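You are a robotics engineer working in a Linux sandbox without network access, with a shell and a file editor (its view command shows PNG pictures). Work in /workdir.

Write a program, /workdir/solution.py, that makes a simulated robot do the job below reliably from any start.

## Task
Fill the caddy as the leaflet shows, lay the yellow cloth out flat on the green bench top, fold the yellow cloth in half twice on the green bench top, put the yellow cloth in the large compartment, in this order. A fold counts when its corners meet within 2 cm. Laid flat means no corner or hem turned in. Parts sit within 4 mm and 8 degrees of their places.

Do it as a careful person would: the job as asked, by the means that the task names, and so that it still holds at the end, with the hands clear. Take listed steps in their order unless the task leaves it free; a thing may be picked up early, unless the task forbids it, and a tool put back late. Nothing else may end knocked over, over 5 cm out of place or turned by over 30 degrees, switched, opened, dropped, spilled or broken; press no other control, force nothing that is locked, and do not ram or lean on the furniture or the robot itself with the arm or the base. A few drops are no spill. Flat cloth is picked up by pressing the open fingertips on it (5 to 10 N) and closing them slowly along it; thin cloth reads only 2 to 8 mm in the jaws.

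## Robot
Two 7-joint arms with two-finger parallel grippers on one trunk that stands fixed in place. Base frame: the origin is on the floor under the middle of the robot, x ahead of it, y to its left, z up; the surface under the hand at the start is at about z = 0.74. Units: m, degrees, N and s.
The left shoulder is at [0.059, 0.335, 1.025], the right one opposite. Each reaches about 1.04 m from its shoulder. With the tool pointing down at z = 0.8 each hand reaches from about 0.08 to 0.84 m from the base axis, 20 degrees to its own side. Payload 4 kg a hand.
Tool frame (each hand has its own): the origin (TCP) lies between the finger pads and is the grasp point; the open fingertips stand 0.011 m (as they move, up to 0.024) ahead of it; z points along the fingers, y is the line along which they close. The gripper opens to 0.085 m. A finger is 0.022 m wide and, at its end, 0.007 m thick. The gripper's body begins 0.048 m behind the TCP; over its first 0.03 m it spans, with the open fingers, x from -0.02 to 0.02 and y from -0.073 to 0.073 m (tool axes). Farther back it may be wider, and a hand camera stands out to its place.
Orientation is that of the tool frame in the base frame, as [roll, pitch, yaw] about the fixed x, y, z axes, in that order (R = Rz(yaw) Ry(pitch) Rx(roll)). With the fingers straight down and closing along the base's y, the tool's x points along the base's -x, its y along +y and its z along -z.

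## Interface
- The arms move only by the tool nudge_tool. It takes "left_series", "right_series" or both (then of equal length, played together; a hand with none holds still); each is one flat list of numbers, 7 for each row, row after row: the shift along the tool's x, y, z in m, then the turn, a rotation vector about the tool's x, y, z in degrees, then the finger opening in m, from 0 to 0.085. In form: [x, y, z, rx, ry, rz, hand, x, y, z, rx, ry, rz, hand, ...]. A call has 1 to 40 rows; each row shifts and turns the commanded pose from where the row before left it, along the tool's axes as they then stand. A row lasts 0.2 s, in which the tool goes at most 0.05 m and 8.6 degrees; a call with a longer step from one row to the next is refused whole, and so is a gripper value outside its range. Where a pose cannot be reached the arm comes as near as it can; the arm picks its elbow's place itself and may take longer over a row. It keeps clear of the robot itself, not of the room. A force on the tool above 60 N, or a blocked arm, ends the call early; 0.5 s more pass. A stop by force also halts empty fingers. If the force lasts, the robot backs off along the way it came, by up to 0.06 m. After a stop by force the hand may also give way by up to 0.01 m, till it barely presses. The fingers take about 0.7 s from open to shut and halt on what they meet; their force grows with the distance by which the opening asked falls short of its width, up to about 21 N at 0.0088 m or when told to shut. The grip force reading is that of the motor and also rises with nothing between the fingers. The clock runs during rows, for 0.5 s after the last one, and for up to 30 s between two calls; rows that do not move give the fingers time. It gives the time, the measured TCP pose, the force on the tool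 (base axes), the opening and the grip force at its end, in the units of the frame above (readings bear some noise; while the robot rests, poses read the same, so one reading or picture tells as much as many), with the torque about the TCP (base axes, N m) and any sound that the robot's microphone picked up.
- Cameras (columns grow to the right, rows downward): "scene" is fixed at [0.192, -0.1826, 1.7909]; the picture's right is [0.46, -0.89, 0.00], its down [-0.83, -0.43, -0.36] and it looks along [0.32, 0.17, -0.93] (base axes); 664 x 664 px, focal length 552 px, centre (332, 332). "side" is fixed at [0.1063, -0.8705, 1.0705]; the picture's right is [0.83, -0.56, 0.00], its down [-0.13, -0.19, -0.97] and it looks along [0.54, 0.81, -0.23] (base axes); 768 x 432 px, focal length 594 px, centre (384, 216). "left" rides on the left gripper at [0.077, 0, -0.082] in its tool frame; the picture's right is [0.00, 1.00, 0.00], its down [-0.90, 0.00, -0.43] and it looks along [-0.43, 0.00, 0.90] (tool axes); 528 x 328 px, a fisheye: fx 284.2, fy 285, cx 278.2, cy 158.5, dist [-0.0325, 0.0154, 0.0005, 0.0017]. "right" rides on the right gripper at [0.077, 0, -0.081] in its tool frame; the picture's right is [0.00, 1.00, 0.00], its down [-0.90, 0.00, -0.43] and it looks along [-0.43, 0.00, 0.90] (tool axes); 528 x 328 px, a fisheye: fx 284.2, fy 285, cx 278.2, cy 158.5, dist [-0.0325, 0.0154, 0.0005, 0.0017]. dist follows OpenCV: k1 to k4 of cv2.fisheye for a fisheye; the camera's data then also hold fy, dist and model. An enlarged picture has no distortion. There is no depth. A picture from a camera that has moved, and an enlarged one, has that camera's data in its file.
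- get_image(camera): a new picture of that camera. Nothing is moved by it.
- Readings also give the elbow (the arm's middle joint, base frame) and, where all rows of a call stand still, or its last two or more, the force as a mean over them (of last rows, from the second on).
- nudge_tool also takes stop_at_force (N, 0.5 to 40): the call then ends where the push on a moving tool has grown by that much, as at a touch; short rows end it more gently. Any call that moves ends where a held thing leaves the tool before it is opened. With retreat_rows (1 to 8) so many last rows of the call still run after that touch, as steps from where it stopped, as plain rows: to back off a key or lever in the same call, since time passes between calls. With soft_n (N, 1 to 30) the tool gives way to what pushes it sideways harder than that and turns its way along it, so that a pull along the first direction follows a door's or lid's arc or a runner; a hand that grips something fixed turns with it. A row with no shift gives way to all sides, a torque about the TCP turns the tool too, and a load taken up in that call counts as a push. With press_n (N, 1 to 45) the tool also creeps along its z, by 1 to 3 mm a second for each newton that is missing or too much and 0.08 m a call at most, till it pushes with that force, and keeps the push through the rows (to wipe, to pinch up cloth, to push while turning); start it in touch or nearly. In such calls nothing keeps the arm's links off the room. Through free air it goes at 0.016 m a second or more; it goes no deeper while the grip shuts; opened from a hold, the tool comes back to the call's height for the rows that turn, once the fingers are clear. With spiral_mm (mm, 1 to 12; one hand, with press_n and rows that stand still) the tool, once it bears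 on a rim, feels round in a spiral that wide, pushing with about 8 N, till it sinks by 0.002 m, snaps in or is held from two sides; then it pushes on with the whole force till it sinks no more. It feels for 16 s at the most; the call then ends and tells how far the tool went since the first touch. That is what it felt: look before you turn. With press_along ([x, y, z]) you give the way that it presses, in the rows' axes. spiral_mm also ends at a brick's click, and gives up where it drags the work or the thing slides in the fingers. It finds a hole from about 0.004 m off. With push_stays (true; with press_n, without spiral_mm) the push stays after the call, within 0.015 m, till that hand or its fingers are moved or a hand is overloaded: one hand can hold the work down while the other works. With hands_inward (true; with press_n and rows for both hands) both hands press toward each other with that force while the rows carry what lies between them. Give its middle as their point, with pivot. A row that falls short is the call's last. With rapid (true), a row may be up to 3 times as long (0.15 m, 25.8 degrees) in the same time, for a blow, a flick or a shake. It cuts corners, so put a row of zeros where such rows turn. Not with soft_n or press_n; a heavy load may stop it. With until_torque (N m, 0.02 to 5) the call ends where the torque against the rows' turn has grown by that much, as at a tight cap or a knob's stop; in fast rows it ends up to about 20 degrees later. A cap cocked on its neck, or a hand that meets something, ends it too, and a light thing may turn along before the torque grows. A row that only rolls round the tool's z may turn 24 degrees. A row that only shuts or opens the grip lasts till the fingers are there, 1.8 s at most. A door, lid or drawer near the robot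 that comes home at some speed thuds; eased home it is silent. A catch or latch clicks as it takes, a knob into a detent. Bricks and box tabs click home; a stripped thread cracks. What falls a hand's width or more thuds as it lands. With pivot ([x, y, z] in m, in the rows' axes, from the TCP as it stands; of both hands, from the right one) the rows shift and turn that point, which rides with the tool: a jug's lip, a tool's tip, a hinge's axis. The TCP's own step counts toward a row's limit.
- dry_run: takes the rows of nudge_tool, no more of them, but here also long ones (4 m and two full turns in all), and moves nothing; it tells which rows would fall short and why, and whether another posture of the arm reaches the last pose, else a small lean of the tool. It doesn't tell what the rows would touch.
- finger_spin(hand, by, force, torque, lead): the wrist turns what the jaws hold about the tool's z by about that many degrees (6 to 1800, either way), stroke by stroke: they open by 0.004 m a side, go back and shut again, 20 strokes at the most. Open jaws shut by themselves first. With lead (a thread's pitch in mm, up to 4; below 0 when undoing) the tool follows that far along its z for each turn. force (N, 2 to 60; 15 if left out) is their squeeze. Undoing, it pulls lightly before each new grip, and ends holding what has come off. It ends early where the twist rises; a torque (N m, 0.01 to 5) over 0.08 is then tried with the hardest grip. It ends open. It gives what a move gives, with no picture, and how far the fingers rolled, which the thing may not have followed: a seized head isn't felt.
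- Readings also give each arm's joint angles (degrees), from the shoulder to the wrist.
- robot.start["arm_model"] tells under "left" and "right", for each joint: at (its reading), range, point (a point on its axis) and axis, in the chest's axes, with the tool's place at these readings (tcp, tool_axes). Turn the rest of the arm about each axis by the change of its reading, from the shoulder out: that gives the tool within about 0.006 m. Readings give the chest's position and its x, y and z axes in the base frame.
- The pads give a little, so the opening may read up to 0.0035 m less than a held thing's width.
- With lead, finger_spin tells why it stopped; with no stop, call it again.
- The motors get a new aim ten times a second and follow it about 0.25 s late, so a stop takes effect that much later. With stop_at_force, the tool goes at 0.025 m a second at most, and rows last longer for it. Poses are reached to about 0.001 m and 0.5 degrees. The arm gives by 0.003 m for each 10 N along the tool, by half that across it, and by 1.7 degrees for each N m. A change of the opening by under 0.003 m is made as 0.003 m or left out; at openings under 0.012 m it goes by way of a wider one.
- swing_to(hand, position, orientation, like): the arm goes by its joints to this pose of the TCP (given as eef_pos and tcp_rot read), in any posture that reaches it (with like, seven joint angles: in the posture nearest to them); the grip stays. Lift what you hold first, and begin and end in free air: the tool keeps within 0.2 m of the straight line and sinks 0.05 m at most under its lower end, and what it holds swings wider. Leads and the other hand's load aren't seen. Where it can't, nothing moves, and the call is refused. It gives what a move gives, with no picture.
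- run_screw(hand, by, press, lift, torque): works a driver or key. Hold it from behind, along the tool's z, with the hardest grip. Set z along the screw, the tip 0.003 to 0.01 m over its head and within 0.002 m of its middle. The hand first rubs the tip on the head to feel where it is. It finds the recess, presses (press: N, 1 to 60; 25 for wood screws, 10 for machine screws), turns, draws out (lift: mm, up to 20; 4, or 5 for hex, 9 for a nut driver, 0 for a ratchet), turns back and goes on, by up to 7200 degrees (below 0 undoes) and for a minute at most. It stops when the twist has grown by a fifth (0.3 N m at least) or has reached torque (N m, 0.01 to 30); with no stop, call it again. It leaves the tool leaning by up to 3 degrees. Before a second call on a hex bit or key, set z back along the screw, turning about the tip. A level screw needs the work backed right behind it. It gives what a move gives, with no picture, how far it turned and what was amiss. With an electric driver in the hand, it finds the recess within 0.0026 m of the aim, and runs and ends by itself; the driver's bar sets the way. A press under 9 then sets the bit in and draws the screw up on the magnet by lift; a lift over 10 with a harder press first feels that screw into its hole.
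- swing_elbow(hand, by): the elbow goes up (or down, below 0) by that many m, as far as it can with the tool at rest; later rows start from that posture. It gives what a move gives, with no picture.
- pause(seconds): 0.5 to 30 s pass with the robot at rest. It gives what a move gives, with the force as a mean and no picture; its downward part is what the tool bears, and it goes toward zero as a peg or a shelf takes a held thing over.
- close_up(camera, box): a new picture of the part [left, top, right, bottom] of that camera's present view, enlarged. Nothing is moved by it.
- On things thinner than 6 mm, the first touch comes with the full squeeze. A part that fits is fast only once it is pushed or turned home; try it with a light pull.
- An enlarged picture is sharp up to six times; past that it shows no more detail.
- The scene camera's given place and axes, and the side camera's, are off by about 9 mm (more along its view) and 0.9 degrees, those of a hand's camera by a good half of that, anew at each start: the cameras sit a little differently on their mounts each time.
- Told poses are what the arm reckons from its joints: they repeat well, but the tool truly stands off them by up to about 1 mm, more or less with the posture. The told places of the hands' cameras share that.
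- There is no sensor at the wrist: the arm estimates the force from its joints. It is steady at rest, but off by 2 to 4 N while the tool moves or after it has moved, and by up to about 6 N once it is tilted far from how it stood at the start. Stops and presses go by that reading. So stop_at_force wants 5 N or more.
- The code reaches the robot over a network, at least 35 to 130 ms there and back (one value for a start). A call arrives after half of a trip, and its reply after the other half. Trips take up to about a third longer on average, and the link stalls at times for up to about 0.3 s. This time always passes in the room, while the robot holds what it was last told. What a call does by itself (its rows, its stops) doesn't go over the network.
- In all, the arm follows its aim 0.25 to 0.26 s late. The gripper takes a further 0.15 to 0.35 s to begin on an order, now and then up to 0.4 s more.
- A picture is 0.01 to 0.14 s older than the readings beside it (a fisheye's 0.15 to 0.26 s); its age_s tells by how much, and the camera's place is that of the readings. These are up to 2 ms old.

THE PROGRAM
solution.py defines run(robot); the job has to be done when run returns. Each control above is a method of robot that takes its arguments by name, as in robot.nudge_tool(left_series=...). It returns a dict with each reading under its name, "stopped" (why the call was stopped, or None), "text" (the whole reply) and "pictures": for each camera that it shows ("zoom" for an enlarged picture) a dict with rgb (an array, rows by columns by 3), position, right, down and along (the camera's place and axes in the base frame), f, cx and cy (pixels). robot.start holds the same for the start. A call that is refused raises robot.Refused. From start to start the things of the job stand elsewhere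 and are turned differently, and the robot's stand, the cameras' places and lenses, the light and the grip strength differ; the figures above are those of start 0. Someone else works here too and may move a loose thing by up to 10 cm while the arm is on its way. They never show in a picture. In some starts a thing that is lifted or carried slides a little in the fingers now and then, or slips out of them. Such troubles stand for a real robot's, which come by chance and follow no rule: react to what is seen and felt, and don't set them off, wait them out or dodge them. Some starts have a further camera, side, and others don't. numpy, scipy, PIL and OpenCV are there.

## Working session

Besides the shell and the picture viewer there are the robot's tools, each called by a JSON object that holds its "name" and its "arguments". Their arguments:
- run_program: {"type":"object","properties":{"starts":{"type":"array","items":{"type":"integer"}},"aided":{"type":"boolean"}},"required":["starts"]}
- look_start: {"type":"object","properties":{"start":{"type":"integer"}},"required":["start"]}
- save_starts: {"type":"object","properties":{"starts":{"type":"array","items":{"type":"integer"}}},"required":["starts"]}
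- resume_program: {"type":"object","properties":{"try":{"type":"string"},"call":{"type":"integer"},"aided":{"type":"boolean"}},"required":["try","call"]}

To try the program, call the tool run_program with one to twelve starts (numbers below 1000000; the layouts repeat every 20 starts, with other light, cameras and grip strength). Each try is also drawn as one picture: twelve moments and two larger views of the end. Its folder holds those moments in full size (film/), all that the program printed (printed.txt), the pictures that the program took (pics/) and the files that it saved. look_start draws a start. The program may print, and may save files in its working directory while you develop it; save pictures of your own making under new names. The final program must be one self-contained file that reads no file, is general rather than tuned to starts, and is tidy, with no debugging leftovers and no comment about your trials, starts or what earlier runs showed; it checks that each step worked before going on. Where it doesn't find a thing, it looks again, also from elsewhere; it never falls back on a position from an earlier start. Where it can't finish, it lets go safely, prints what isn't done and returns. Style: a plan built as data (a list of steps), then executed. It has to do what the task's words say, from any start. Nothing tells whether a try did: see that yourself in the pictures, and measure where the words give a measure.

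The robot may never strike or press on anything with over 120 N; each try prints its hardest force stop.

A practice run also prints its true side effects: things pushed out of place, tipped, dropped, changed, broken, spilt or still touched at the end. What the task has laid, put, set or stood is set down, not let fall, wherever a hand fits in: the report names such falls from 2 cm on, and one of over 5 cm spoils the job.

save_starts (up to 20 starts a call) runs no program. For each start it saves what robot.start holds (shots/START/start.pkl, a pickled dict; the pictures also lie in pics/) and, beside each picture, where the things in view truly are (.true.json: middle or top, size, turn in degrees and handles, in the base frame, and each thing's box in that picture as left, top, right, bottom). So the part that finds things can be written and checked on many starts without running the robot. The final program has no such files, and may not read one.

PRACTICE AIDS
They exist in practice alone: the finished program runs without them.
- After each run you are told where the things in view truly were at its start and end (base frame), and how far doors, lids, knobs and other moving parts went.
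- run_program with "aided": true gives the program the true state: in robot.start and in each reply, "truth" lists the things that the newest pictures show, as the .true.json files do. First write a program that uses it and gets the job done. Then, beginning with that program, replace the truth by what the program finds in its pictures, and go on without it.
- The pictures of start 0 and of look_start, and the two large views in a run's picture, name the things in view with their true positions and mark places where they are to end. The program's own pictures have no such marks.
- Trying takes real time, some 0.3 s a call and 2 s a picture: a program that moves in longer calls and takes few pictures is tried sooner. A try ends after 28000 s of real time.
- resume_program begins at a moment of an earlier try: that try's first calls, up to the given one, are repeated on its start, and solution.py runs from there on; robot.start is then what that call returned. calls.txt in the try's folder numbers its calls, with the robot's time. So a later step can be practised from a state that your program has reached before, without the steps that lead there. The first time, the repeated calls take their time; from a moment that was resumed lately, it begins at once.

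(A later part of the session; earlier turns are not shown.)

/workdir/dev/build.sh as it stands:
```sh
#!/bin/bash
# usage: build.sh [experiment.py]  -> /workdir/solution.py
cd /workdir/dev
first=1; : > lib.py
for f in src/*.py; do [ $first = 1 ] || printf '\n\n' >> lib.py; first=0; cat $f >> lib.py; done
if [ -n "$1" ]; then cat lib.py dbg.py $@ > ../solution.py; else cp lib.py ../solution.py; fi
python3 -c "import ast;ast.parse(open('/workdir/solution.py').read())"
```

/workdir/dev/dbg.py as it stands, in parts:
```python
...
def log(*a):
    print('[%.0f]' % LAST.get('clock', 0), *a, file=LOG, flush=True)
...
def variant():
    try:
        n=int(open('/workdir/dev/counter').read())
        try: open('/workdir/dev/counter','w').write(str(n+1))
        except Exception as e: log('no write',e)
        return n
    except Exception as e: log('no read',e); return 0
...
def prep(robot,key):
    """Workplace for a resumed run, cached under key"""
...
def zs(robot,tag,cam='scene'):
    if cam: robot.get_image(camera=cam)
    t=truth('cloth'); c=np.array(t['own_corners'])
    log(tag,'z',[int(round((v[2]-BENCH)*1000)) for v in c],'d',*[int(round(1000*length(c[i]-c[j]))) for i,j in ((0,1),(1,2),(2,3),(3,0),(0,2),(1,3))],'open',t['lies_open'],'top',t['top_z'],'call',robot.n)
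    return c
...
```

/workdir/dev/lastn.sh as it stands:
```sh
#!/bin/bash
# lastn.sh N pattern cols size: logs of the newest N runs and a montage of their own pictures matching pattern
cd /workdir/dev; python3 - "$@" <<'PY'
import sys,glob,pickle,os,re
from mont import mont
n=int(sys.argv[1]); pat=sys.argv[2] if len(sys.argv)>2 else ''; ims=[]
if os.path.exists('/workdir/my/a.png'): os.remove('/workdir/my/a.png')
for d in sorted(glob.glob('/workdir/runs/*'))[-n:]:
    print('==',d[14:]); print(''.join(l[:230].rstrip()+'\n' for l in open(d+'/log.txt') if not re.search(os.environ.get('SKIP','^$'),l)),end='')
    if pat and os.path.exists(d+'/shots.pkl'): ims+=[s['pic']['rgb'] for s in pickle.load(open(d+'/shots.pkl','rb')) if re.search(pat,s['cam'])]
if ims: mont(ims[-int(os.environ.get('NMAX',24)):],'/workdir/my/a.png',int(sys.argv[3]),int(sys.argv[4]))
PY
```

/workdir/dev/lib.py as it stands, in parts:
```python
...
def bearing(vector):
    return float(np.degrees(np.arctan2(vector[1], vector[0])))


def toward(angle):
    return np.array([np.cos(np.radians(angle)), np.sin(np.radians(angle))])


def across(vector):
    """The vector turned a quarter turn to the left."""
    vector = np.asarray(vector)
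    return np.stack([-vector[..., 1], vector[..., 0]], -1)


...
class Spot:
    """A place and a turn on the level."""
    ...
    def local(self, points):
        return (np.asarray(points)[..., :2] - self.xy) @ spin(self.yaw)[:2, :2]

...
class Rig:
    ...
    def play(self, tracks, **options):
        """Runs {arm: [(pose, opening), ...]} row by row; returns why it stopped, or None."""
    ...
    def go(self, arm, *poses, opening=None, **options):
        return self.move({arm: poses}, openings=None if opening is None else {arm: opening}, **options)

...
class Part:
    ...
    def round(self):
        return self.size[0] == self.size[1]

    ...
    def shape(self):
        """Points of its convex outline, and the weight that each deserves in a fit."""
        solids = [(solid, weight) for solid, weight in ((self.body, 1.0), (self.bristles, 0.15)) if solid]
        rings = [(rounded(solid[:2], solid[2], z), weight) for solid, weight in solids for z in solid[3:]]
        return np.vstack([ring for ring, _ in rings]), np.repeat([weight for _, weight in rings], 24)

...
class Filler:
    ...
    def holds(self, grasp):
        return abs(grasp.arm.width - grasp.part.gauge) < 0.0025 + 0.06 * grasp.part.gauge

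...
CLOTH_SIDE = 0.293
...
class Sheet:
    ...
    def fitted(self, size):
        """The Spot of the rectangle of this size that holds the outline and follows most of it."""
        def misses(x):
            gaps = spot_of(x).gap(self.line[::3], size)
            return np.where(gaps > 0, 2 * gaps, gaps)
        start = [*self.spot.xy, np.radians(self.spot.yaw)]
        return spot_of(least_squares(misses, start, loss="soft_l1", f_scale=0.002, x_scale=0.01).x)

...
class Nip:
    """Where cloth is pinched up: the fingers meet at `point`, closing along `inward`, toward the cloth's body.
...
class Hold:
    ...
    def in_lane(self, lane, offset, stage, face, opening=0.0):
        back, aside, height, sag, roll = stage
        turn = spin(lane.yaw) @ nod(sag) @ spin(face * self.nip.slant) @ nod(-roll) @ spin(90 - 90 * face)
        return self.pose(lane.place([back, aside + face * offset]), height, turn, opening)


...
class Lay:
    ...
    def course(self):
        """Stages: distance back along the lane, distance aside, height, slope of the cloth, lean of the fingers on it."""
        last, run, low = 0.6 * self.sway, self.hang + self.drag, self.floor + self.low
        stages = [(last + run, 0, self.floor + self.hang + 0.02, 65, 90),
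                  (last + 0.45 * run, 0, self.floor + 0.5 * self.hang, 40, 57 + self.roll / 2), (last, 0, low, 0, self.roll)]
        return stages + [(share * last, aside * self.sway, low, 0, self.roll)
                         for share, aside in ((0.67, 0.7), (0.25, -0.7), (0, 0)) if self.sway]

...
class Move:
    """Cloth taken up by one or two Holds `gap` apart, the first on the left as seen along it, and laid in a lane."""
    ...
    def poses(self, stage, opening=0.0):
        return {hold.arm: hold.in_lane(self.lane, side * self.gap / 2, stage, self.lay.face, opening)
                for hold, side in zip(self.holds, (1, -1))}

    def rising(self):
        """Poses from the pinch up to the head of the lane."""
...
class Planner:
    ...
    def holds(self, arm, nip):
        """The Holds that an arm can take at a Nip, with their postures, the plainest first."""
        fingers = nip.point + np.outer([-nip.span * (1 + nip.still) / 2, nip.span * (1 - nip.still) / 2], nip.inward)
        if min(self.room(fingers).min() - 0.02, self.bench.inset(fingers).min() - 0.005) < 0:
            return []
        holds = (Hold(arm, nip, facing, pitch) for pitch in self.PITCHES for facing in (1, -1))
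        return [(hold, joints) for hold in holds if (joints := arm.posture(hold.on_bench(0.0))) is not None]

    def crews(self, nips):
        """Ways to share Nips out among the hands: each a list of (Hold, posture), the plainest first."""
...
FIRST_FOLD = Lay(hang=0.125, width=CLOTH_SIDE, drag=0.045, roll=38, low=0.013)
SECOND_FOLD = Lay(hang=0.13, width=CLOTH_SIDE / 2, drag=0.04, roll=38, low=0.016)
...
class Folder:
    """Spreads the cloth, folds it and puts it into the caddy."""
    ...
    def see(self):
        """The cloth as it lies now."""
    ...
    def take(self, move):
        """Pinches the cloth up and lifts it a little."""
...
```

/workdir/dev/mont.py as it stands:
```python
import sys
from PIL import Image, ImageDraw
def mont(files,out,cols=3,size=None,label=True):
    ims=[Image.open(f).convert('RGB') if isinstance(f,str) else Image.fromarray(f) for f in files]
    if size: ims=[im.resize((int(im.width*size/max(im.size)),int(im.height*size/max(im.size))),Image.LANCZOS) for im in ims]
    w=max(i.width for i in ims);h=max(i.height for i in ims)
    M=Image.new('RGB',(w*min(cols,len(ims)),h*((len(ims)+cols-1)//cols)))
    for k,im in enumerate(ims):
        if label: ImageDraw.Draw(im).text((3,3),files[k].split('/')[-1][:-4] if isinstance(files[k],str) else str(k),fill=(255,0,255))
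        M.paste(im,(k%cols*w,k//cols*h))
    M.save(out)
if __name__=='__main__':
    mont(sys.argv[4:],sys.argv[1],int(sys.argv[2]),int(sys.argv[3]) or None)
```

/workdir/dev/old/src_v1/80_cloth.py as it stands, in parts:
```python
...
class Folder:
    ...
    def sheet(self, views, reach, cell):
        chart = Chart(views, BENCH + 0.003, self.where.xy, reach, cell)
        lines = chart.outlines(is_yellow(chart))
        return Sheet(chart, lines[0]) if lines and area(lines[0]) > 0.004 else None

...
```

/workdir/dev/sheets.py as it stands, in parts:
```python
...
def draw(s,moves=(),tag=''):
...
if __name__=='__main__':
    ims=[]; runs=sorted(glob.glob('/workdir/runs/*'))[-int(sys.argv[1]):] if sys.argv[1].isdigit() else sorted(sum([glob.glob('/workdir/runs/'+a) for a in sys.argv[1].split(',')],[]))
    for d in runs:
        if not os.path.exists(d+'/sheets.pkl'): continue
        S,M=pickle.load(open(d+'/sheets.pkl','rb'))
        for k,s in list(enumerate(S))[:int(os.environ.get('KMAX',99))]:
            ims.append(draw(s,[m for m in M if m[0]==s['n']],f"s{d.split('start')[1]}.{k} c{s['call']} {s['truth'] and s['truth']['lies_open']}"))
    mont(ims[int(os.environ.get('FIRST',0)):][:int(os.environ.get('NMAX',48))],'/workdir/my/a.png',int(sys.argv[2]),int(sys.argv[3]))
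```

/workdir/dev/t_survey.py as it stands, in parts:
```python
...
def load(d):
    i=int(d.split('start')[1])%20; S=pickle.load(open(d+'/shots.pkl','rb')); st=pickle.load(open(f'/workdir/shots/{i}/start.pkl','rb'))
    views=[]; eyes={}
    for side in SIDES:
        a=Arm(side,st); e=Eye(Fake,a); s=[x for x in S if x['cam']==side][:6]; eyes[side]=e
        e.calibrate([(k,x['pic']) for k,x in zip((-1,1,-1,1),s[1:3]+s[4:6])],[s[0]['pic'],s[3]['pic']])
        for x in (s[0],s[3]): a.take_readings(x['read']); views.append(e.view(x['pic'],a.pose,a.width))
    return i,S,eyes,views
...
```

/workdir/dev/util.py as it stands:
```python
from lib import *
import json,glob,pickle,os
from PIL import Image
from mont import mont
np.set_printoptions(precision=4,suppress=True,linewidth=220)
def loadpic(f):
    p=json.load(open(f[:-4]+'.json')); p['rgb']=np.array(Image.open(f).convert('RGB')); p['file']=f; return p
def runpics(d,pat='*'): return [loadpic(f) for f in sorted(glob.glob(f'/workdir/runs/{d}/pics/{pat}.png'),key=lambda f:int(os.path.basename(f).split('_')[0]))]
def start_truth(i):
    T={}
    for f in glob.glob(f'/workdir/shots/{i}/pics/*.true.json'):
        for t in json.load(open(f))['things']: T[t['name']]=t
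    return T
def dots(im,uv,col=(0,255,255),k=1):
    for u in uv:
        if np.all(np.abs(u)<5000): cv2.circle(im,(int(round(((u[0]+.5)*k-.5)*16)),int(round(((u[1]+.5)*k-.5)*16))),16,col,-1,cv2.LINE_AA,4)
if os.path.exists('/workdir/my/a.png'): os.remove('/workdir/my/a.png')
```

```bash
cd /workdir/dev; ./lastn.sh 1 left 4 480
```

```text
== 070_start46
[488] ready z [7, 5, 1, 14] d 4 292 13 294 294 292 open 0.51 top 0.754 call 1
[488] [[ 0.38   0.167  0.747]
 [ 0.383  0.165  0.745]
 [ 0.382 -0.127  0.741]
 [ 0.384 -0.127  0.754]]
[490] SEE 0 cover 0.52 size [302. 151.] lacks [145, 144, 143, 43]  | open 0.51 top 0.754 d 4 292 13 294 294 292
[490] [0. 1.] Spot(xy=array([ 0.4537, -0.0815]), yaw=90.0) 1 0
[513]   lifted [0.0051] [0.0047] [0.0047]
[516] up z [27, 23, 24, 20] d 9 6 31 34 4 29 open 0.08 top 0.911 call 12
[524] watch 62 -35
[525] 0.15 z [27, 23, 24, 20] d 9 8 33 35 3 30 open 0.08 top 0.911 call 15
[525]       [[-5.0, 64.0], [-3.0, 56.0], [-6.0, 63.0], [-27.0, 38.0]]
[526] 0.135 z [12, 8, 9, 5] d 9 8 33 35 3 30 open 0.08 top 0.895 call 17
[526]       [[-7.0, 64.0], [-5.0, 56.0], [-8.0, 63.0], [-28.0, 37.0]]
[527] 0.125 z [1, 1, 4, 1] d 7 8 34 35 4 33 open 0.09 top 0.885 call 19
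[527]       [[6.0, 67.0], [9.0, 61.0], [4.0, 67.0], [-16.0, 40.0]]
[528] 0.115 z [1, 1, 4, 1] d 7 12 34 40 9 36 open 0.12 top 0.875 call 21
[528]       [[22.0, 69.0], [24.0, 62.0], [14.0, 68.0], [-5.0, 40.0]]
[529] 0.1 z [1, 1, 3, 1] d 7 11 37 41 6 38 open 0.15 top 0.859 call 23
[529]       [[41.0, 69.0], [43.0, 62.0], [35.0, 69.0], [12.0, 40.0]]
[530] 0.08 z [1, 5, 2, 2] d 15 11 41 57 22 43 open 0.17 top 0.839 call 25
[530]       [[84.0, 68.0], [70.0, 64.0], [62.0, 71.0], [33.0, 42.0]]
[532] 0.05 z [3, 5, 1, 1] d 7 10 41 49 13 43 open 0.22 top 0.808 call 27
[532]       [[107.0, 69.0], [101.0, 66.0], [94.0, 72.0], [65.0, 43.0]]
[534] 0.016 z [5, 5, 1, 1] d 6 9 40 45 7 42 open 0.25 top 0.773 call 29
[534]       [[121.0, 72.0], [121.0, 66.0], [115.0, 72.0], [85.0, 45.0]]
[535] drag -0.05 z [5, 5, 1, 1] d 5 9 40 45 7 42 open 0.25 top 0.774 call 31
[537] drag -0.1 z [5, 5, 1, 1] d 6 9 40 44 6 42 open 0.25 top 0.773 call 33
[538] drag -0.14 z [5, 5, 1, 1] d 5 9 40 44 6 42 open 0.24 top 0.773 call 35
[540] drag -0.18 z [5, 5, 1, 1] d 6 9 40 44 6 41 open 0.25 top 0.773 call 37
```

View /workdir/my/a.png

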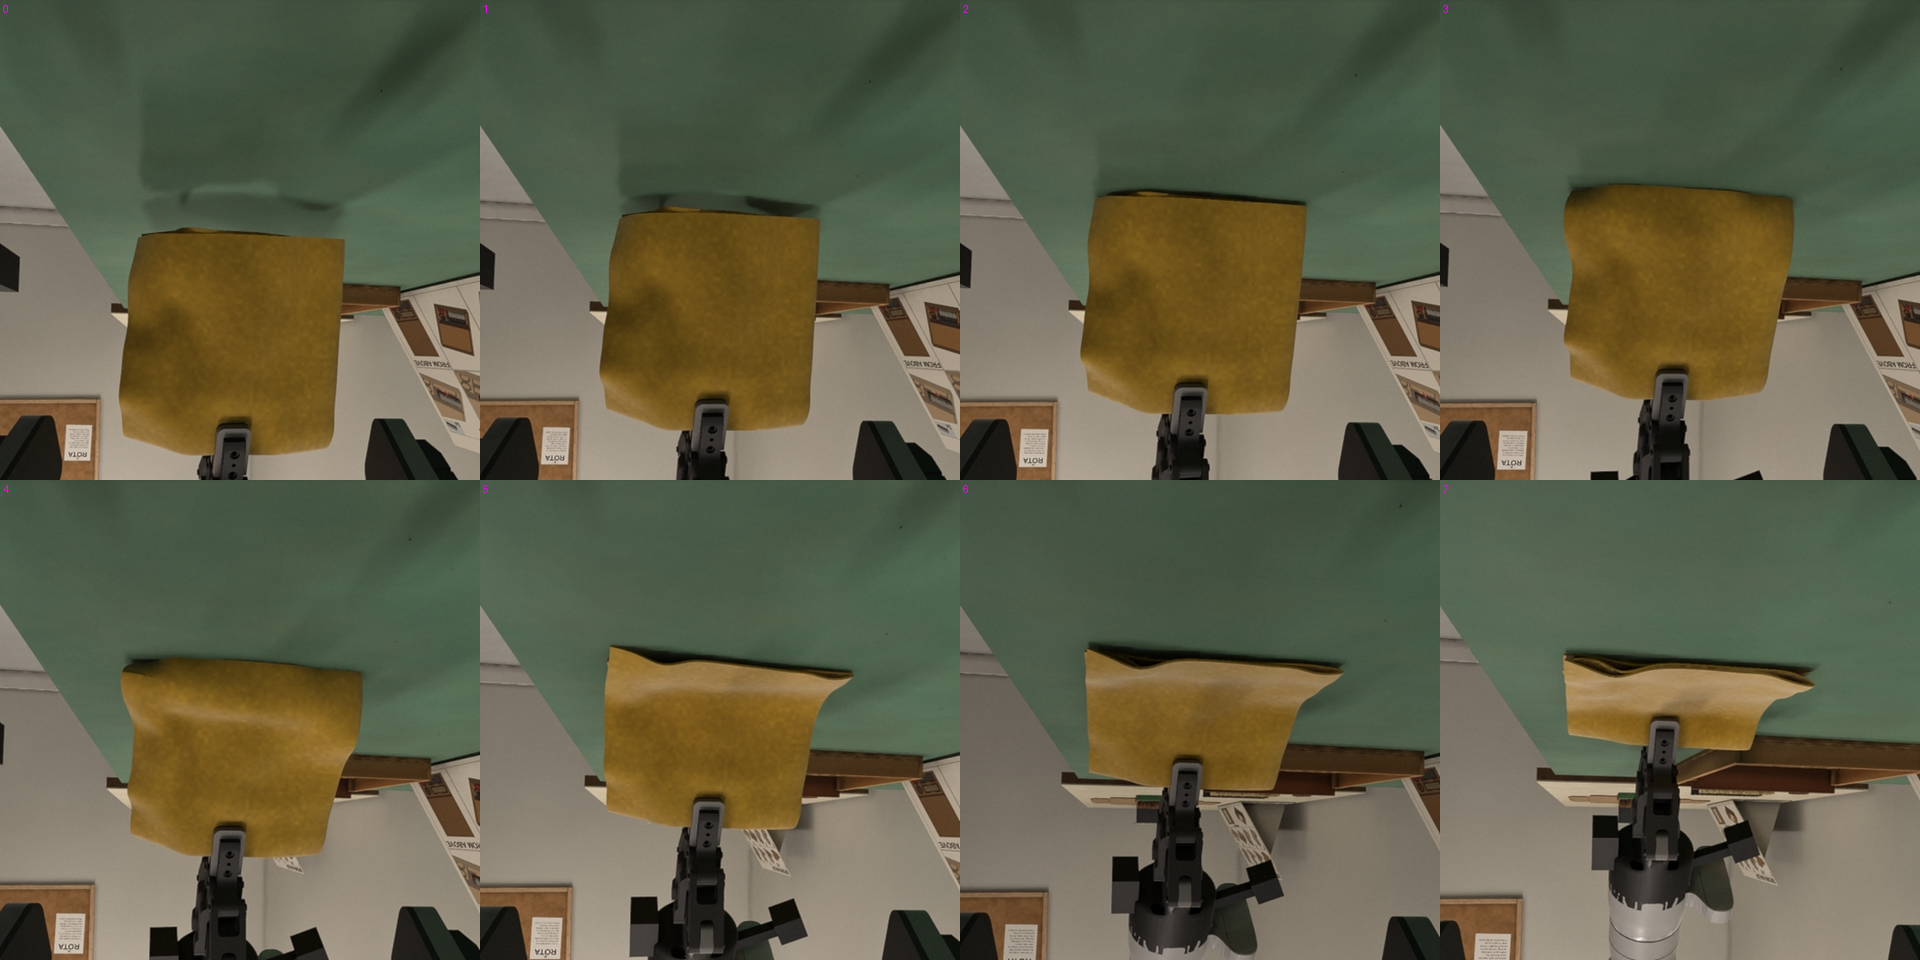

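```bash
cd /workdir/dev; cat > e20.py <<'E'
@exp
def run(robot):
    place=prep(robot,'46'); rig=place.rig; F=Folder(place); c=zs(robot,'ready'); k=variant(); log('variant',k)
    spot=Spot(np.array([0.4537,0.0185]),90.)
    trail=toward(90)
    nip=Nip(spot.xy,trail,span=0.07,still=0.0); h=F.planner.holds(rig.right,nip)[0][0]; R,L=rig.right,rig.left
    lane=Spot(spot.xy-0.15*trail,bearing(trail))
    move=Move((h,),0.0,SECOND_FOLD,lane); F.where=spot
    F.take(move); F.run(move.rising()[1],speed=0.15)
    P=lambda b,a,z:h.in_lane(lane,0,(b,a,z,np.interp(z,(.016,.065,.15),(0,40,65)),np.interp(z,(.016,.065,.15),(38,76,90))),1)
    path=[[(.23,0,.14),(.2,0,.128),(.17,0,.121),(.13,0,.11),(.06,0,.065),(0,0,.016)],
          [(.23,.09,.14),(.2,.06,.128),(.17,.03,.121),(.13,0,.11),(.06,0,.065),(0,0,.016)],
          [(.2,.12,.14),(.2,.09,.127),(.19,.03,.122),(.13,0,.11),(.06,0,.065),(0,0,.016)]][k]
    for st in path:
        rig.go(R,P(*st),speed=0.1,still=1); c=zs(robot,f'{st}'); log('     ',(lane.local(c)*1000-[st[0]*1000,st[1]*1000]).round().tolist())
E
./build.sh e20.py; echo 0 > counter
```

```text
(no output)
```

{"name": "resume_program", "arguments": {"try": "066_start46", "call": 228, "aided": true}}

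```text
start 46: the program ran to its end; ended at 523 s after 20 calls; force stops 0; side effects: polish cloth is still touched; picture: runs/071_start46/film.png
truly, at the start (base frame, m): wooden caddy middle [0.641, -0.393, 0.755], turned -4.0 degrees; divider middle [0.452, 0.17, 0.758], turned -109.0 degrees; cream shoe brush middle [0.583, 0.347, 0.759], turned -99.0 degrees; black shoe brush middle [0.701, -0.064, 0.759], turned -90.0 degrees; round dauber middle [0.623, 0.014, 0.758], turned 81.0 degrees; red wax tin middle [0.419, 0.379, 0.752], turned 139.0 degrees; yellow cloth middle [0.674, 0.166, 0.763], its own corners [[0.662, 0.178, 0.741], [0.679, 0.072, 0.742], [0.612, 0.201, 0.741], [0.651, 0.269, 0.742]], 19% lying open; green bench top top [0.68, -0.1, 0.74], turned -90.0 degrees; large compartment top [0.646, -0.334, 0.746], turned -4.0 degrees
truly, at the end (base frame, m): wooden caddy middle [0.642, -0.396, 0.755], turned -4.0 degrees; divider middle [0.639, -0.448, 0.764], turned 176.0 degrees; cream shoe brush middle [0.607, -0.482, 0.765], turned 176.0 degrees; black shoe brush middle [0.603, -0.535, 0.765], turned 176.0 degrees; round dauber middle [0.703, -0.489, 0.764], turned 50.0 degrees; red wax tin middle [0.7, -0.542, 0.758], turned 33.0 degrees; yellow cloth middle [0.451, -0.083, 0.747], its own corners [[0.38, -0.012, 0.745], [0.387, -0.011, 0.746], [0.383, -0.015, 0.741], [0.41, -0.048, 0.741]], 26% lying open; green bench top top [0.68, -0.1, 0.74], turned -90.0 degrees; large compartment top [0.646, -0.337, 0.746], turned -4.0 degrees; shoe care set leaflet middle [0.885, -0.139, 0.873], turned -89.0 degrees
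```

{"name": "resume_program", "arguments": {"try": "066_start46", "call": 228, "aided": true}}

```text
start 46: the program ran to its end; ended at 520 s after 20 calls; force stops 0; side effects: polish cloth is still touched; picture: runs/072_start46/film.png
truly, at the start (base frame, m): wooden caddy middle [0.641, -0.393, 0.755], turned -4.0 degrees; divider middle [0.452, 0.17, 0.758], turned -109.0 degrees; cream shoe brush middle [0.583, 0.347, 0.759], turned -99.0 degrees; black shoe brush middle [0.701, -0.064, 0.759], turned -90.0 degrees; round dauber middle [0.623, 0.014, 0.758], turned 81.0 degrees; red wax tin middle [0.419, 0.379, 0.752], turned 139.0 degrees; yellow cloth middle [0.674, 0.166, 0.763], its own corners [[0.662, 0.178, 0.741], [0.679, 0.072, 0.742], [0.612, 0.201, 0.741], [0.651, 0.269, 0.742]], 19% lying open; green bench top top [0.68, -0.1, 0.74], turned -90.0 degrees; large compartment top [0.646, -0.334, 0.746], turned -4.0 degrees
truly, at the end (base frame, m): wooden caddy middle [0.642, -0.396, 0.755], turned -4.0 degrees; divider middle [0.639, -0.448, 0.764], turned 176.0 degrees; cream shoe brush middle [0.607, -0.482, 0.765], turned 176.0 degrees; black shoe brush middle [0.603, -0.535, 0.765], turned 176.0 degrees; round dauber middle [0.703, -0.489, 0.764], turned 50.0 degrees; red wax tin middle [0.7, -0.542, 0.758], turned 33.0 degrees; yellow cloth middle [0.449, -0.084, 0.75], its own corners [[0.379, -0.013, 0.748], [0.384, -0.013, 0.747], [0.379, -0.018, 0.743], [0.386, -0.025, 0.741]], 25% lying open; green bench top top [0.68, -0.1, 0.74], turned -90.0 degrees; large compartment top [0.646, -0.337, 0.746], turned -4.0 degrees; shoe care set leaflet middle [0.885, -0.139, 0.873], turned -89.0 degrees
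```

{"name": "resume_program", "arguments": {"try": "066_start46", "call": 228, "aided": true}}

```text
start 46: the program ran to its end; ended at 524 s after 20 calls; force stops 0; side effects: polish cloth is still touched; picture: runs/073_start46/film.png
truly, at the start (base frame, m): wooden caddy middle [0.641, -0.393, 0.755], turned -4.0 degrees; divider middle [0.452, 0.17, 0.758], turned -109.0 degrees; cream shoe brush middle [0.583, 0.347, 0.759], turned -99.0 degrees; black shoe brush middle [0.701, -0.064, 0.759], turned -90.0 degrees; round dauber middle [0.623, 0.014, 0.758], turned 81.0 degrees; red wax tin middle [0.419, 0.379, 0.752], turned 139.0 degrees; yellow cloth middle [0.674, 0.166, 0.763], its own corners [[0.662, 0.178, 0.741], [0.679, 0.072, 0.742], [0.612, 0.201, 0.741], [0.651, 0.269, 0.742]], 19% lying open; green bench top top [0.68, -0.1, 0.74], turned -90.0 degrees; large compartment top [0.646, -0.334, 0.746], turned -4.0 degrees
truly, at the end (base frame, m): wooden caddy middle [0.642, -0.396, 0.755], turned -4.0 degrees; divider middle [0.639, -0.448, 0.764], turned 176.0 degrees; cream shoe brush middle [0.607, -0.482, 0.765], turned 176.0 degrees; black shoe brush middle [0.603, -0.535, 0.765], turned 176.0 degrees; round dauber middle [0.703, -0.489, 0.764], turned 50.0 degrees; red wax tin middle [0.7, -0.542, 0.758], turned 33.0 degrees; yellow cloth middle [0.449, -0.085, 0.749], its own corners [[0.378, -0.014, 0.746], [0.387, -0.011, 0.748], [0.38, -0.017, 0.743], [0.379, -0.024, 0.741]], 25% lying open; green bench top top [0.68, -0.1, 0.74], turned -90.0 degrees; large compartment top [0.646, -0.337, 0.746], turned -4.0 degrees; shoe care set leaflet middle [0.885, -0.139, 0.873], turned -89.0 degrees
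```

```bash
cd /workdir/dev; ./lastn.sh 3
```

```text
== 071_start46
[488] ready z [7, 5, 1, 14] d 4 292 13 294 294 292 open 0.51 top 0.754 call 1
[488] variant 0
[512]   lifted [0.0047] [0.0047] [0.0047]
[515] (0.23, 0, 0.14) z [19, 16, 16, 12] d 8 6 32 36 4 31 open 0.08 top 0.902 call 10
[515]       [[-4.0, 64.0], [-4.0, 57.0], [-6.0, 62.0], [-26.0, 37.0]]
[516] (0.2, 0, 0.128) z [8, 4, 5, 1] d 10 6 37 43 7 34 open 0.08 top 0.889 call 12
[516]       [[-2.0, 68.0], [-4.0, 59.0], [-6.0, 65.0], [-30.0, 36.0]]
[518] (0.17, 0, 0.121) z [1, 1, 4, 1] d 7 9 45 46 4 44 open 0.11 top 0.882 call 14
[518]       [[22.0, 70.0], [26.0, 64.0], [20.0, 70.0], [-4.0, 32.0]]
[519] (0.13, 0, 0.11) z [1, 3, 3, 1] d 7 5 50 56 7 50 open 0.14 top 0.871 call 16
[519]       [[50.0, 75.0], [50.0, 68.0], [46.0, 71.0], [18.0, 30.0]]
[521] (0.06, 0, 0.065) z [5, 5, 1, 1] d 7 7 43 48 6 43 open 0.21 top 0.823 call 18
[521]       [[90.0, 75.0], [90.0, 68.0], [86.0, 72.0], [54.0, 44.0]]
[523] (0, 0, 0.016) z [5, 6, 1, 1] d 7 8 43 47 6 44 open 0.26 top 0.774 call 20
[523]       [[120.0, 74.0], [121.0, 67.0], [116.0, 71.0], [84.0, 44.0]]
== 072_start46
[488] ready z [7, 5, 1, 14] d 4 292 13 294 294 292 open 0.51 top 0.754 call 1
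[488] variant 1
[507]   lifted [0.0039] [0.0035] [0.0035]
[511] (0.23, 0.09, 0.14) z [22, 18, 18, 13] d 8 6 32 34 4 30 open 0.08 top 0.903 call 10
[511]       [[-2.0, 67.0], [-0.0, 60.0], [-2.0, 66.0], [-24.0, 43.0]]
[513] (0.2, 0.06, 0.128) z [10, 6, 6, 1] d 7 5 34 36 4 32 open 0.08 top 0.89 call 12
[513]       [[-2.0, 68.0], [-2.0, 62.0], [-2.0, 67.0], [-26.0, 42.0]]
[514] (0.17, 0.03, 0.121) z [3, 2, 4, 1] d 5 6 12 14 2 14 open 0.11 top 0.882 call 14
[514]       [[16.0, 72.0], [18.0, 67.0], [14.0, 71.0], [4.0, 66.0]]
[516] (0.13, 0, 0.11) z [1, 4, 3, 1] d 8 8 10 21 13 15 open 0.14 top 0.871 call 16
[516]       [[42.0, 78.0], [38.0, 72.0], [30.0, 74.0], [24.0, 65.0]]
[518] (0.06, 0, 0.065) z [8, 7, 2, 1] d 4 10 10 18 11 16 open 0.2 top 0.824 call 18
[518]       [[90.0, 78.0], [89.0, 74.0], [80.0, 78.0], [74.0, 70.0]]
[520] (0, 0, 0.016) z [8, 7, 3, 1] d 5 8 10 16 7 14 open 0.25 top 0.776 call 20
[520]       [[119.0, 75.0], [119.0, 70.0], [114.0, 75.0], [107.0, 68.0]]
== 073_start46
[488] ready z [7, 5, 1, 14] d 4 292 13 294 294 292 open 0.51 top 0.754 call 1
[488] variant 2
[511]   lifted [0.0051] [0.0047] [0.0047]
[515] (0.2, 0.12, 0.14) z [17, 14, 15, 11] d 9 7 34 37 3 31 open 0.08 top 0.901 call 10
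[515]       [[-4.0, 63.0], [-2.0, 55.0], [-6.0, 61.0], [-26.0, 35.0]]
[516] (0.2, 0.09, 0.127) z [5, 1, 2, -3] d 9 8 32 34 4 29 open 0.08 top 0.888 call 12
[516]       [[-4.0, 63.0], [-4.0, 55.0], [-6.0, 62.0], [-26.0, 37.0]]
[518] (0.19, 0.03, 0.122) z [1, 3, 5, 1] d 7 7 14 17 5 18 open 0.11 top 0.882 call 14
[518]       [[17.0, 71.0], [19.0, 65.0], [14.0, 70.0], [0.0, 65.0]]
[520] (0.13, 0, 0.11) z [1, 3, 2, 1] d 7 9 8 18 10 16 open 0.14 top 0.869 call 16
[520]       [[46.0, 75.0], [46.0, 68.0], [38.0, 72.0], [30.0, 70.0]]
[522] (0.06, 0, 0.065) z [5, 6, 2, 1] d 8 11 7 15 8 17 open 0.21 top 0.822 call 18
[522]       [[92.0, 80.0], [92.0, 72.0], [85.0, 78.0], [78.0, 78.0]]
[524] (0, 0, 0.016) z [6, 8, 3, 1] d 10 10 7 11 5 17 open 0.25 top 0.773 call 20
[524]       [[118.0, 76.0], [121.0, 67.0], [114.0, 74.0], [108.0, 75.0]]
```

```bash
cd /workdir/dev; cat > e21.py <<'E'
@exp
def run(robot):
    place=prep(robot,'46'); rig=place.rig; F=Folder(place); c=zs(robot,'ready'); k=variant(); log('variant',k); log(c)
    F.where=Spot(c[:,:2].mean(0),90.); sheet=F.see(); spot=sheet.fitted((CLOTH_SIDE,CLOTH_SIDE))
    way=(-1,-1,1)[k]
    trail=max((toward(spot.yaw+t) for t in (0,90,180,270)),key=lambda w:w[0]*way); gap=CLOTH_SIDE-0.037
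    nips=[Nip(spot.xy+s*gap/2*across(trail),trail,span=0.07,still=0.0) for s in (1,-1)]
    holds=tuple(h for h,_ in F.planner.crews(nips)[0])
    lane=Spot(np.array([0.5-0.1*way,0.04]),90-90*way); move=Move(holds,gap*1.023,FIRST_FOLD,lane)
    F.take(move); F.run(move.rising()[1],speed=0.15)
    P=lambda b,a,z:move.poses((b,a,z,np.interp(z,(.013,.065,.14),(0,40,65)),np.interp(z,(.013,.065,.14),(38,76,90))))
    path=[[(.23,0,.14),(.2,0,.126),(.17,0,.119),(.13,0,.108),(.06,0,.063),(0,0,.013)],
          [(.25,-.03,.14),(.23,.03,.128),(.21,-.03,.122),(.18,.03,.116),(.13,0,.106),(.06,0,.063),(0,0,.013)],
          [(.23,0,.14),(.2,0,.126),(.17,0,.119),(.13,0,.108),(.06,0,.063),(0,0,.013)]][k]
    for st in path:
        F.run(P(*st),speed=0.1,still=1); c=zs(robot,f'{st}'); log('     ',(lane.local(c)*1000-[st[0]*1000,st[1]*1000]).round().tolist())
    lay=move.lay; back, aside, low, sag, roll = lay.course[-1]; rise = abs(toward(roll)[1]) * 0.55
    keys = [move.poses((back, aside, low + rise * now, sag, roll), now) for now in (0, 0, 0.008, 0.016, 0.024)]
    rig.play({arm: [(poses[arm], opening) for poses, opening in zip(keys, (0.008, 0.016, 0.024, 0.024, 0.024))] for arm in keys[0]})
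    F.run(*(move.poses(stage, 0.024) for stage in lay.parting), speed=0.1); zs(robot,'off')
E
./build.sh e21.py; echo 0 > counter
```

```text
(no output)
```

{"name": "resume_program", "arguments": {"try": "066_start46", "call": 204, "aided": true}}

```text
start 46: the program ran to its end; ended at 459 s after 24 calls; force stops 0; side effects: polish cloth is still touched; picture: runs/074_start46/film.png
truly, at the start (base frame, m): wooden caddy middle [0.641, -0.393, 0.755], turned -4.0 degrees; divider middle [0.452, 0.17, 0.758], turned -109.0 degrees; cream shoe brush middle [0.583, 0.347, 0.759], turned -99.0 degrees; black shoe brush middle [0.701, -0.064, 0.759], turned -90.0 degrees; round dauber middle [0.623, 0.014, 0.758], turned 81.0 degrees; red wax tin middle [0.419, 0.379, 0.752], turned 139.0 degrees; yellow cloth middle [0.674, 0.166, 0.763], its own corners [[0.662, 0.178, 0.741], [0.679, 0.072, 0.742], [0.612, 0.201, 0.741], [0.651, 0.269, 0.742]], 19% lying open; green bench top top [0.68, -0.1, 0.74], turned -90.0 degrees; large compartment top [0.646, -0.334, 0.746], turned -4.0 degrees
truly, at the end (base frame, m): wooden caddy middle [0.642, -0.396, 0.755], turned -4.0 degrees; divider middle [0.639, -0.448, 0.764], turned 176.0 degrees; cream shoe brush middle [0.607, -0.482, 0.765], turned 176.0 degrees; black shoe brush middle [0.603, -0.535, 0.765], turned 176.0 degrees; round dauber middle [0.703, -0.489, 0.764], turned 50.0 degrees; red wax tin middle [0.7, -0.542, 0.758], turned 33.0 degrees; yellow cloth middle [0.515, 0.039, 0.761], its own corners [[0.448, 0.187, 0.741], [0.468, 0.17, 0.741], [0.454, -0.105, 0.741], [0.455, -0.107, 0.747]], 42% lying open; green bench top top [0.68, -0.1, 0.74], turned -90.0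 degrees; large compartment top [0.646, -0.337, 0.746], turned -4.0 degrees; shoe care set leaflet middle [0.885, -0.139, 0.873], turned -89.0 degrees
```

{"name": "resume_program", "arguments": {"try": "066_start46", "call": 204, "aided": true}}

```text
start 46: the program ran to its end; ended at 458 s after 26 calls; force stops 0; side effects: polish cloth is still touched; picture: runs/075_start46/film.png
truly, at the start (base frame, m): wooden caddy middle [0.641, -0.393, 0.755], turned -4.0 degrees; divider middle [0.452, 0.17, 0.758], turned -109.0 degrees; cream shoe brush middle [0.583, 0.347, 0.759], turned -99.0 degrees; black shoe brush middle [0.701, -0.064, 0.759], turned -90.0 degrees; round dauber middle [0.623, 0.014, 0.758], turned 81.0 degrees; red wax tin middle [0.419, 0.379, 0.752], turned 139.0 degrees; yellow cloth middle [0.674, 0.166, 0.763], its own corners [[0.662, 0.178, 0.741], [0.679, 0.072, 0.742], [0.612, 0.201, 0.741], [0.651, 0.269, 0.742]], 19% lying open; green bench top top [0.68, -0.1, 0.74], turned -90.0 degrees; large compartment top [0.646, -0.334, 0.746], turned -4.0 degrees
truly, at the end (base frame, m): wooden caddy middle [0.642, -0.396, 0.755], turned -4.0 degrees; divider middle [0.639, -0.448, 0.764], turned 176.0 degrees; cream shoe brush middle [0.607, -0.482, 0.765], turned 176.0 degrees; black shoe brush middle [0.603, -0.535, 0.765], turned 176.0 degrees; round dauber middle [0.703, -0.489, 0.764], turned 50.0 degrees; red wax tin middle [0.7, -0.542, 0.758], turned 33.0 degrees; yellow cloth middle [0.515, 0.039, 0.761], its own corners [[0.447, 0.186, 0.741], [0.484, 0.157, 0.741], [0.456, -0.106, 0.741], [0.452, -0.108, 0.747]], 42% lying open; green bench top top [0.68, -0.1, 0.74], turned -90.0 degrees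; large compartment top [0.646, -0.337, 0.746], turned -4.0 degrees; shoe care set leaflet middle [0.885, -0.139, 0.873], turned -89.0 degrees
```

{"name": "resume_program", "arguments": {"try": "066_start46", "call": 204, "aided": true}}

```text
start 46: the program ran to its end; ended at 461 s after 26 calls; force stops 0; side effects: polish cloth is still touched; picture: runs/076_start46/film.png
truly, at the start (base frame, m): wooden caddy middle [0.641, -0.393, 0.755], turned -4.0 degrees; divider middle [0.452, 0.17, 0.758], turned -109.0 degrees; cream shoe brush middle [0.583, 0.347, 0.759], turned -99.0 degrees; black shoe brush middle [0.701, -0.064, 0.759], turned -90.0 degrees; round dauber middle [0.623, 0.014, 0.758], turned 81.0 degrees; red wax tin middle [0.419, 0.379, 0.752], turned 139.0 degrees; yellow cloth middle [0.674, 0.166, 0.763], its own corners [[0.662, 0.178, 0.741], [0.679, 0.072, 0.742], [0.612, 0.201, 0.741], [0.651, 0.269, 0.742]], 19% lying open; green bench top top [0.68, -0.1, 0.74], turned -90.0 degrees; large compartment top [0.646, -0.334, 0.746], turned -4.0 degrees
truly, at the end (base frame, m): wooden caddy middle [0.642, -0.396, 0.755], turned -4.0 degrees; divider middle [0.639, -0.448, 0.764], turned 176.0 degrees; cream shoe brush middle [0.607, -0.482, 0.765], turned 176.0 degrees; black shoe brush middle [0.603, -0.535, 0.765], turned 176.0 degrees; round dauber middle [0.703, -0.489, 0.764], turned 50.0 degrees; red wax tin middle [0.7, -0.542, 0.758], turned 33.0 degrees; yellow cloth middle [0.458, 0.033, 0.744], its own corners [[0.534, 0.177, 0.748], [0.514, 0.158, 0.761], [0.517, -0.113, 0.751], [0.516, -0.116, 0.741]], 49% lying open; green bench top top [0.68, -0.1, 0.74], turned -90.0 degrees; large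 compartment top [0.646, -0.337, 0.746], turned -4.0 degrees
```

```bash
cd /workdir/dev; SKIP='SEE|^ *\[+ ?0\.|\] \[\[ ?0\.' ./lastn.sh 3
```

```text
== 074_start46
[416] ready z [1, 19, 12, 8] d 271 264 289 294 411 379 open 0.99 top 0.759 call 1
[416] variant 0
[446]   lifted [0.0023, 0.0043] [0.0023, 0.0023] [0.0023, 0.0023]
[450] (0.23, 0, 0.14) z [24, 35, 20, 28] d 26 270 30 292 287 276 open 0.11 top 0.903 call 13
[450]       [[-1.0, -145.0], [-17.0, -127.0], [-9.0, 142.0], [20.0, 146.0]]
[452] (0.2, 0, 0.126) z [11, 21, 6, 13] d 23 270 32 292 286 277 open 0.11 top 0.888 call 15
[452]       [[-8.0, -144.0], [-21.0, -128.0], [-16.0, 142.0], [15.0, 147.0]]
[453] (0.17, 0, 0.119) z [1, 6, 1, 9] d 23 270 19 292 287 277 open 0.16 top 0.881 call 17
[453]       [[16.0, -145.0], [1.0, -128.0], [13.0, 142.0], [30.0, 147.0]]
[455] (0.13, 0, 0.108) z [1, 1, 1, 4] d 38 276 3 295 294 277 open 0.24 top 0.869 call 19
[455]       [[56.0, -147.0], [23.0, -128.0], [41.0, 147.0], [41.0, 148.0]]
[455]   unreachable? right [ 0.5539 -0.0909  0.8221] -90 [ 0. 36.]
[457] (0.06, 0, 0.063) z [1, 1, 1, 7] d 25 275 6 294 292 277 open 0.41 top 0.822 call 21
[457]       [[99.0, -146.0], [80.0, -129.0], [91.0, 146.0], [90.0, 148.0]]
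[457]   unreachable? right [ 0.6145 -0.0909  0.7716] -90 [ 0. 38.]
[457]   unreachable? left [0.6145 0.1709 0.7716] -90 [ 0. 38.]
[458] STOPPED None 0.063
[458] (0, 0, 0.013) z [1, 1, 1, 8] d 26 275 7 294 292 277 open 0.42 top 0.813 call 23
[458]       [[152.0, -147.0], [132.0, -130.0], [146.0, 145.0], [145.0, 147.0]]
[458] Traceback (most recent call last):
  File "solution.py", line 2110, in run
    try: f(robot)
         ~^^^^^^^
  File "solution.py", line 2144, in run
    rig.play({arm: [(poses[arm], opening) for poses, opening in zip(keys, (0.008, 0.016, 0.024, 0.024, 0.024))] for arm in keys[0]})
    ~~~~~~~~^^^^^^^^^^^^^^^^^^^^^^^^^^^^^^^^^^^^^^^^^^^^^^^^^^^^^^^^^^^^^^^^^^^^^^^^^^^^^^^^^^^^^^^^^^^^^^^^^^^^^^^^^^^^^^^^^^^^^^^^
  File "solution.py", line 349, in play
    stopped = self.call("nudge_tool", **series, **options)["stopped"]
              ~~~~~~~~~^^^^^^^^^^^^^^^^^^^^^^^^^^^^^^^^^^^
  File "solution.py", line 327, in call
    reply = getattr(self.robot, control)(**arguments)
  File "solution.py", line 2031, in f
    r = getattr(s.robot, name)(**kw); s.n += 1
           ~~~~~~~~~~~~^^
Refused: row 1 steps farther than a row can; nothing moved

== 075_start46
[416] ready z [1, 19, 12, 8] d 271 264 289 294 411 379 open 0.99 top 0.759 call 1
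[416] variant 1
[443]   lifted [0.0023, 0.0023] [0.0023, 0.0023] [0.0023, 0.0023]
[447] (0.25, -0.03, 0.14) z [22, 33, 20, 27] d 24 270 32 292 286 277 open 0.12 top 0.902 call 13
[447]       [[-1.0, -144.0], [-15.0, -128.0], [-14.0, 142.0], [17.0, 147.0]]
[448] (0.23, 0.03, 0.128) z [10, 22, 8, 17] d 25 270 31 292 286 277 open 0.14 top 0.891 call 15
[448]       [[-1.0, -143.0], [-16.0, -127.0], [-9.0, 143.0], [20.0, 148.0]]
[450] (0.21, -0.03, 0.122) z [4, 19, 2, 9] d 30 267 27 292 286 274 open 0.14 top 0.883 call 17
[450]       [[4.0, -144.0], [-12.0, -124.0], [-7.0, 142.0], [18.0, 148.0]]
[452] (0.18, 0.03, 0.116) z [1, 2, 1, 8] d 29 266 25 292 281 279 open 0.2 top 0.878 call 19
[452]       [[29.0, -144.0], [4.0, -129.0], [15.0, 137.0], [36.0, 148.0]]
[454] (0.13, 0, 0.106) z [1, 1, 1, 2] d 44 271 5 297 295 274 open 0.26 top 0.867 call 21
[454]       [[63.0, -146.0], [25.0, -123.0], [40.0, 148.0], [44.0, 150.0]]
[454]   unreachable? right [ 0.5539 -0.0909  0.8221] -90 [ 0. 36.]
[456] (0.06, 0, 0.063) z [1, 1, 1, 6] d 48 264 7 294 292 267 open 0.41 top 0.822 call 23
[456]       [[100.0, -145.0], [62.0, -116.0], [87.0, 147.0], [91.0, 149.0]]
[456]   unreachable? right [ 0.6145 -0.0909  0.7716] -90 [ 0. 38.]
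[456]   unreachable? left [0.6145 0.1709 0.7716] -90 [ 0. 38.]
[458] STOPPED None 0.063
[458] (0, 0, 0.013) z [1, 1, 1, 7] d 48 264 7 294 292 267 open 0.42 top 0.812 call 25
[458]       [[154.0, -146.0], [116.0, -117.0], [144.0, 146.0], [148.0, 148.0]]
[458] Traceback (most recent call last):
  File "solution.py", line 2110, in run
    try: f(robot)
         ~^^^^^^^
  File "solution.py", line 2144, in run
    rig.play({arm: [(poses[arm], opening) for poses, opening in zip(keys, (0.008, 0.016, 0.024, 0.024, 0.024))] for arm in keys[0]})
    ~~~~~~~~^^^^^^^^^^^^^^^^^^^^^^^^^^^^^^^^^^^^^^^^^^^^^^^^^^^^^^^^^^^^^^^^^^^^^^^^^^^^^^^^^^^^^^^^^^^^^^^^^^^^^^^^^^^^^^^^^^^^^^^^
  File "solution.py", line 349, in play
    stopped = self.call("nudge_tool", **series, **options)["stopped"]
              ~~~~~~~~~^^^^^^^^^^^^^^^^^^^^^^^^^^^^^^^^^^^
  File "solution.py", line 327, in call
    reply = getattr(self.robot, control)(**arguments)
  File "solution.py", line 2031, in f
    r = getattr(s.robot, name)(**kw); s.n += 1
           ~~~~~~~~~~~~^^
Refused: row 1 steps farther than a row can; nothing moved

== 076_start46
[416] ready z [1, 19, 12, 8] d 271 264 289 294 411 379 open 0.99 top 0.759 call 1
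[416] variant 2
[443]   lifted [0.0023, 0.0023] [0.0023, 0.0023] [0.0023, 0.0023]
[446] (0.23, 0, 0.14) z [15, 37, 24, 22] d 34 272 34 293 290 278 open 0.14 top 0.9 call 13
[446]       [[6.0, 146.0], [26.0, 129.0], [23.0, -143.0], [-11.0, -146.0]]
[447] (0.2, 0, 0.126) z [2, 26, 11, 6] d 41 271 34 292 290 277 open 0.15 top 0.886 call 15
[447]       [[4.0, 146.0], [32.0, 128.0], [29.0, -143.0], [-4.0, -146.0]]
[449] (0.17, 0, 0.119) z [2, 20, 5, 2] d 27 273 20 292 290 276 open 0.15 top 0.879 call 17
[449]       [[22.0, 147.0], [33.0, 130.0], [32.0, -143.0], [12.0, -145.0]]
[450] (0.13, 0, 0.108) z [1, 23, 9, 1] d 28 274 13 295 291 278 open 0.23 top 0.867 call 19
[450]       [[45.0, 148.0], [46.0, 130.0], [55.0, -143.0], [46.0, -147.0]]
[450]   unreachable? left [0.4461 0.1709 0.8221] -90 [  0. -36.]
[452] (0.06, 0, 0.063) z [8, 20, 11, 1] d 26 275 10 293 291 277 open 0.39 top 0.821 call 21
[452]       [[91.0, 147.0], [75.0, 130.0], [91.0, -144.0], [90.0, -146.0]]
[452]   unreachable? left [0.3855 0.1709 0.7716] -90 [  0. -38.]
[458] STOPPED None 0.036
[458] (0, 0, 0.013) z [8, 21, 11, 1] d 30 271 10 294 291 275 open 0.46 top 0.796 call 23
[458]       [[136.0, 145.0], [117.0, 125.0], [129.0, -146.0], [128.0, -149.0]]
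[460]   unreachable? left [0.3552 0.1709 0.8035] -90 [  0. -38.]
[461] STOPPED None 0.1
[461] off z [8, 21, 11, 1] d 30 271 10 294 291 275 open 0.49 top 0.785 call 26
```

```bash
cd /workdir/dev; cat > pick.py <<'E'
"""pick.py cols size run:k,k,k ... : chosen charts, cropped"""
from sheets import *
ims=[]
for a in sys.argv[3:]:
    r,ks=a.split(':'); d=glob.glob('/workdir/runs/'+r)[0]; S,M=pickle.load(open(d+'/sheets.pkl','rb'))
    ks=sum([list(range(int(k.split('-')[0]),int(k.split('-')[-1])+1)) for k in ks.split(',')],[])
    for k in ks:
        if k>=len(S): continue
        s=S[k]; im=draw(s,[m for m in M if m[0]==s['n']]); n=im.shape[0]; l=s['line']; lo,hi=l.min(0),l.max(0)
        c=(n-1-((lo+hi)/2-s['corner'])[::-1]/s['cell']).astype(int); h=int(max(hi-lo)*500)+25
        im=cv2.resize(np.pad(im,((h,h),(h,h),(0,0)))[c[1]:c[1]+2*h,c[0]:c[0]+2*h],(500,500),interpolation=cv2.INTER_CUBIC)
        cv2.putText(im,f"s{d.split('start')[1]}.{k} c{s['call']}",(60,18),0,0.6,(255,255,255),2); ims.append(im)
mont(ims,'/workdir/my/a.png',int(sys.argv[1]),int(sys.argv[2]))
E
python3 pick.py 4 480 066_start44:3-7,9-12,24-30
```

```text
(no output)
```

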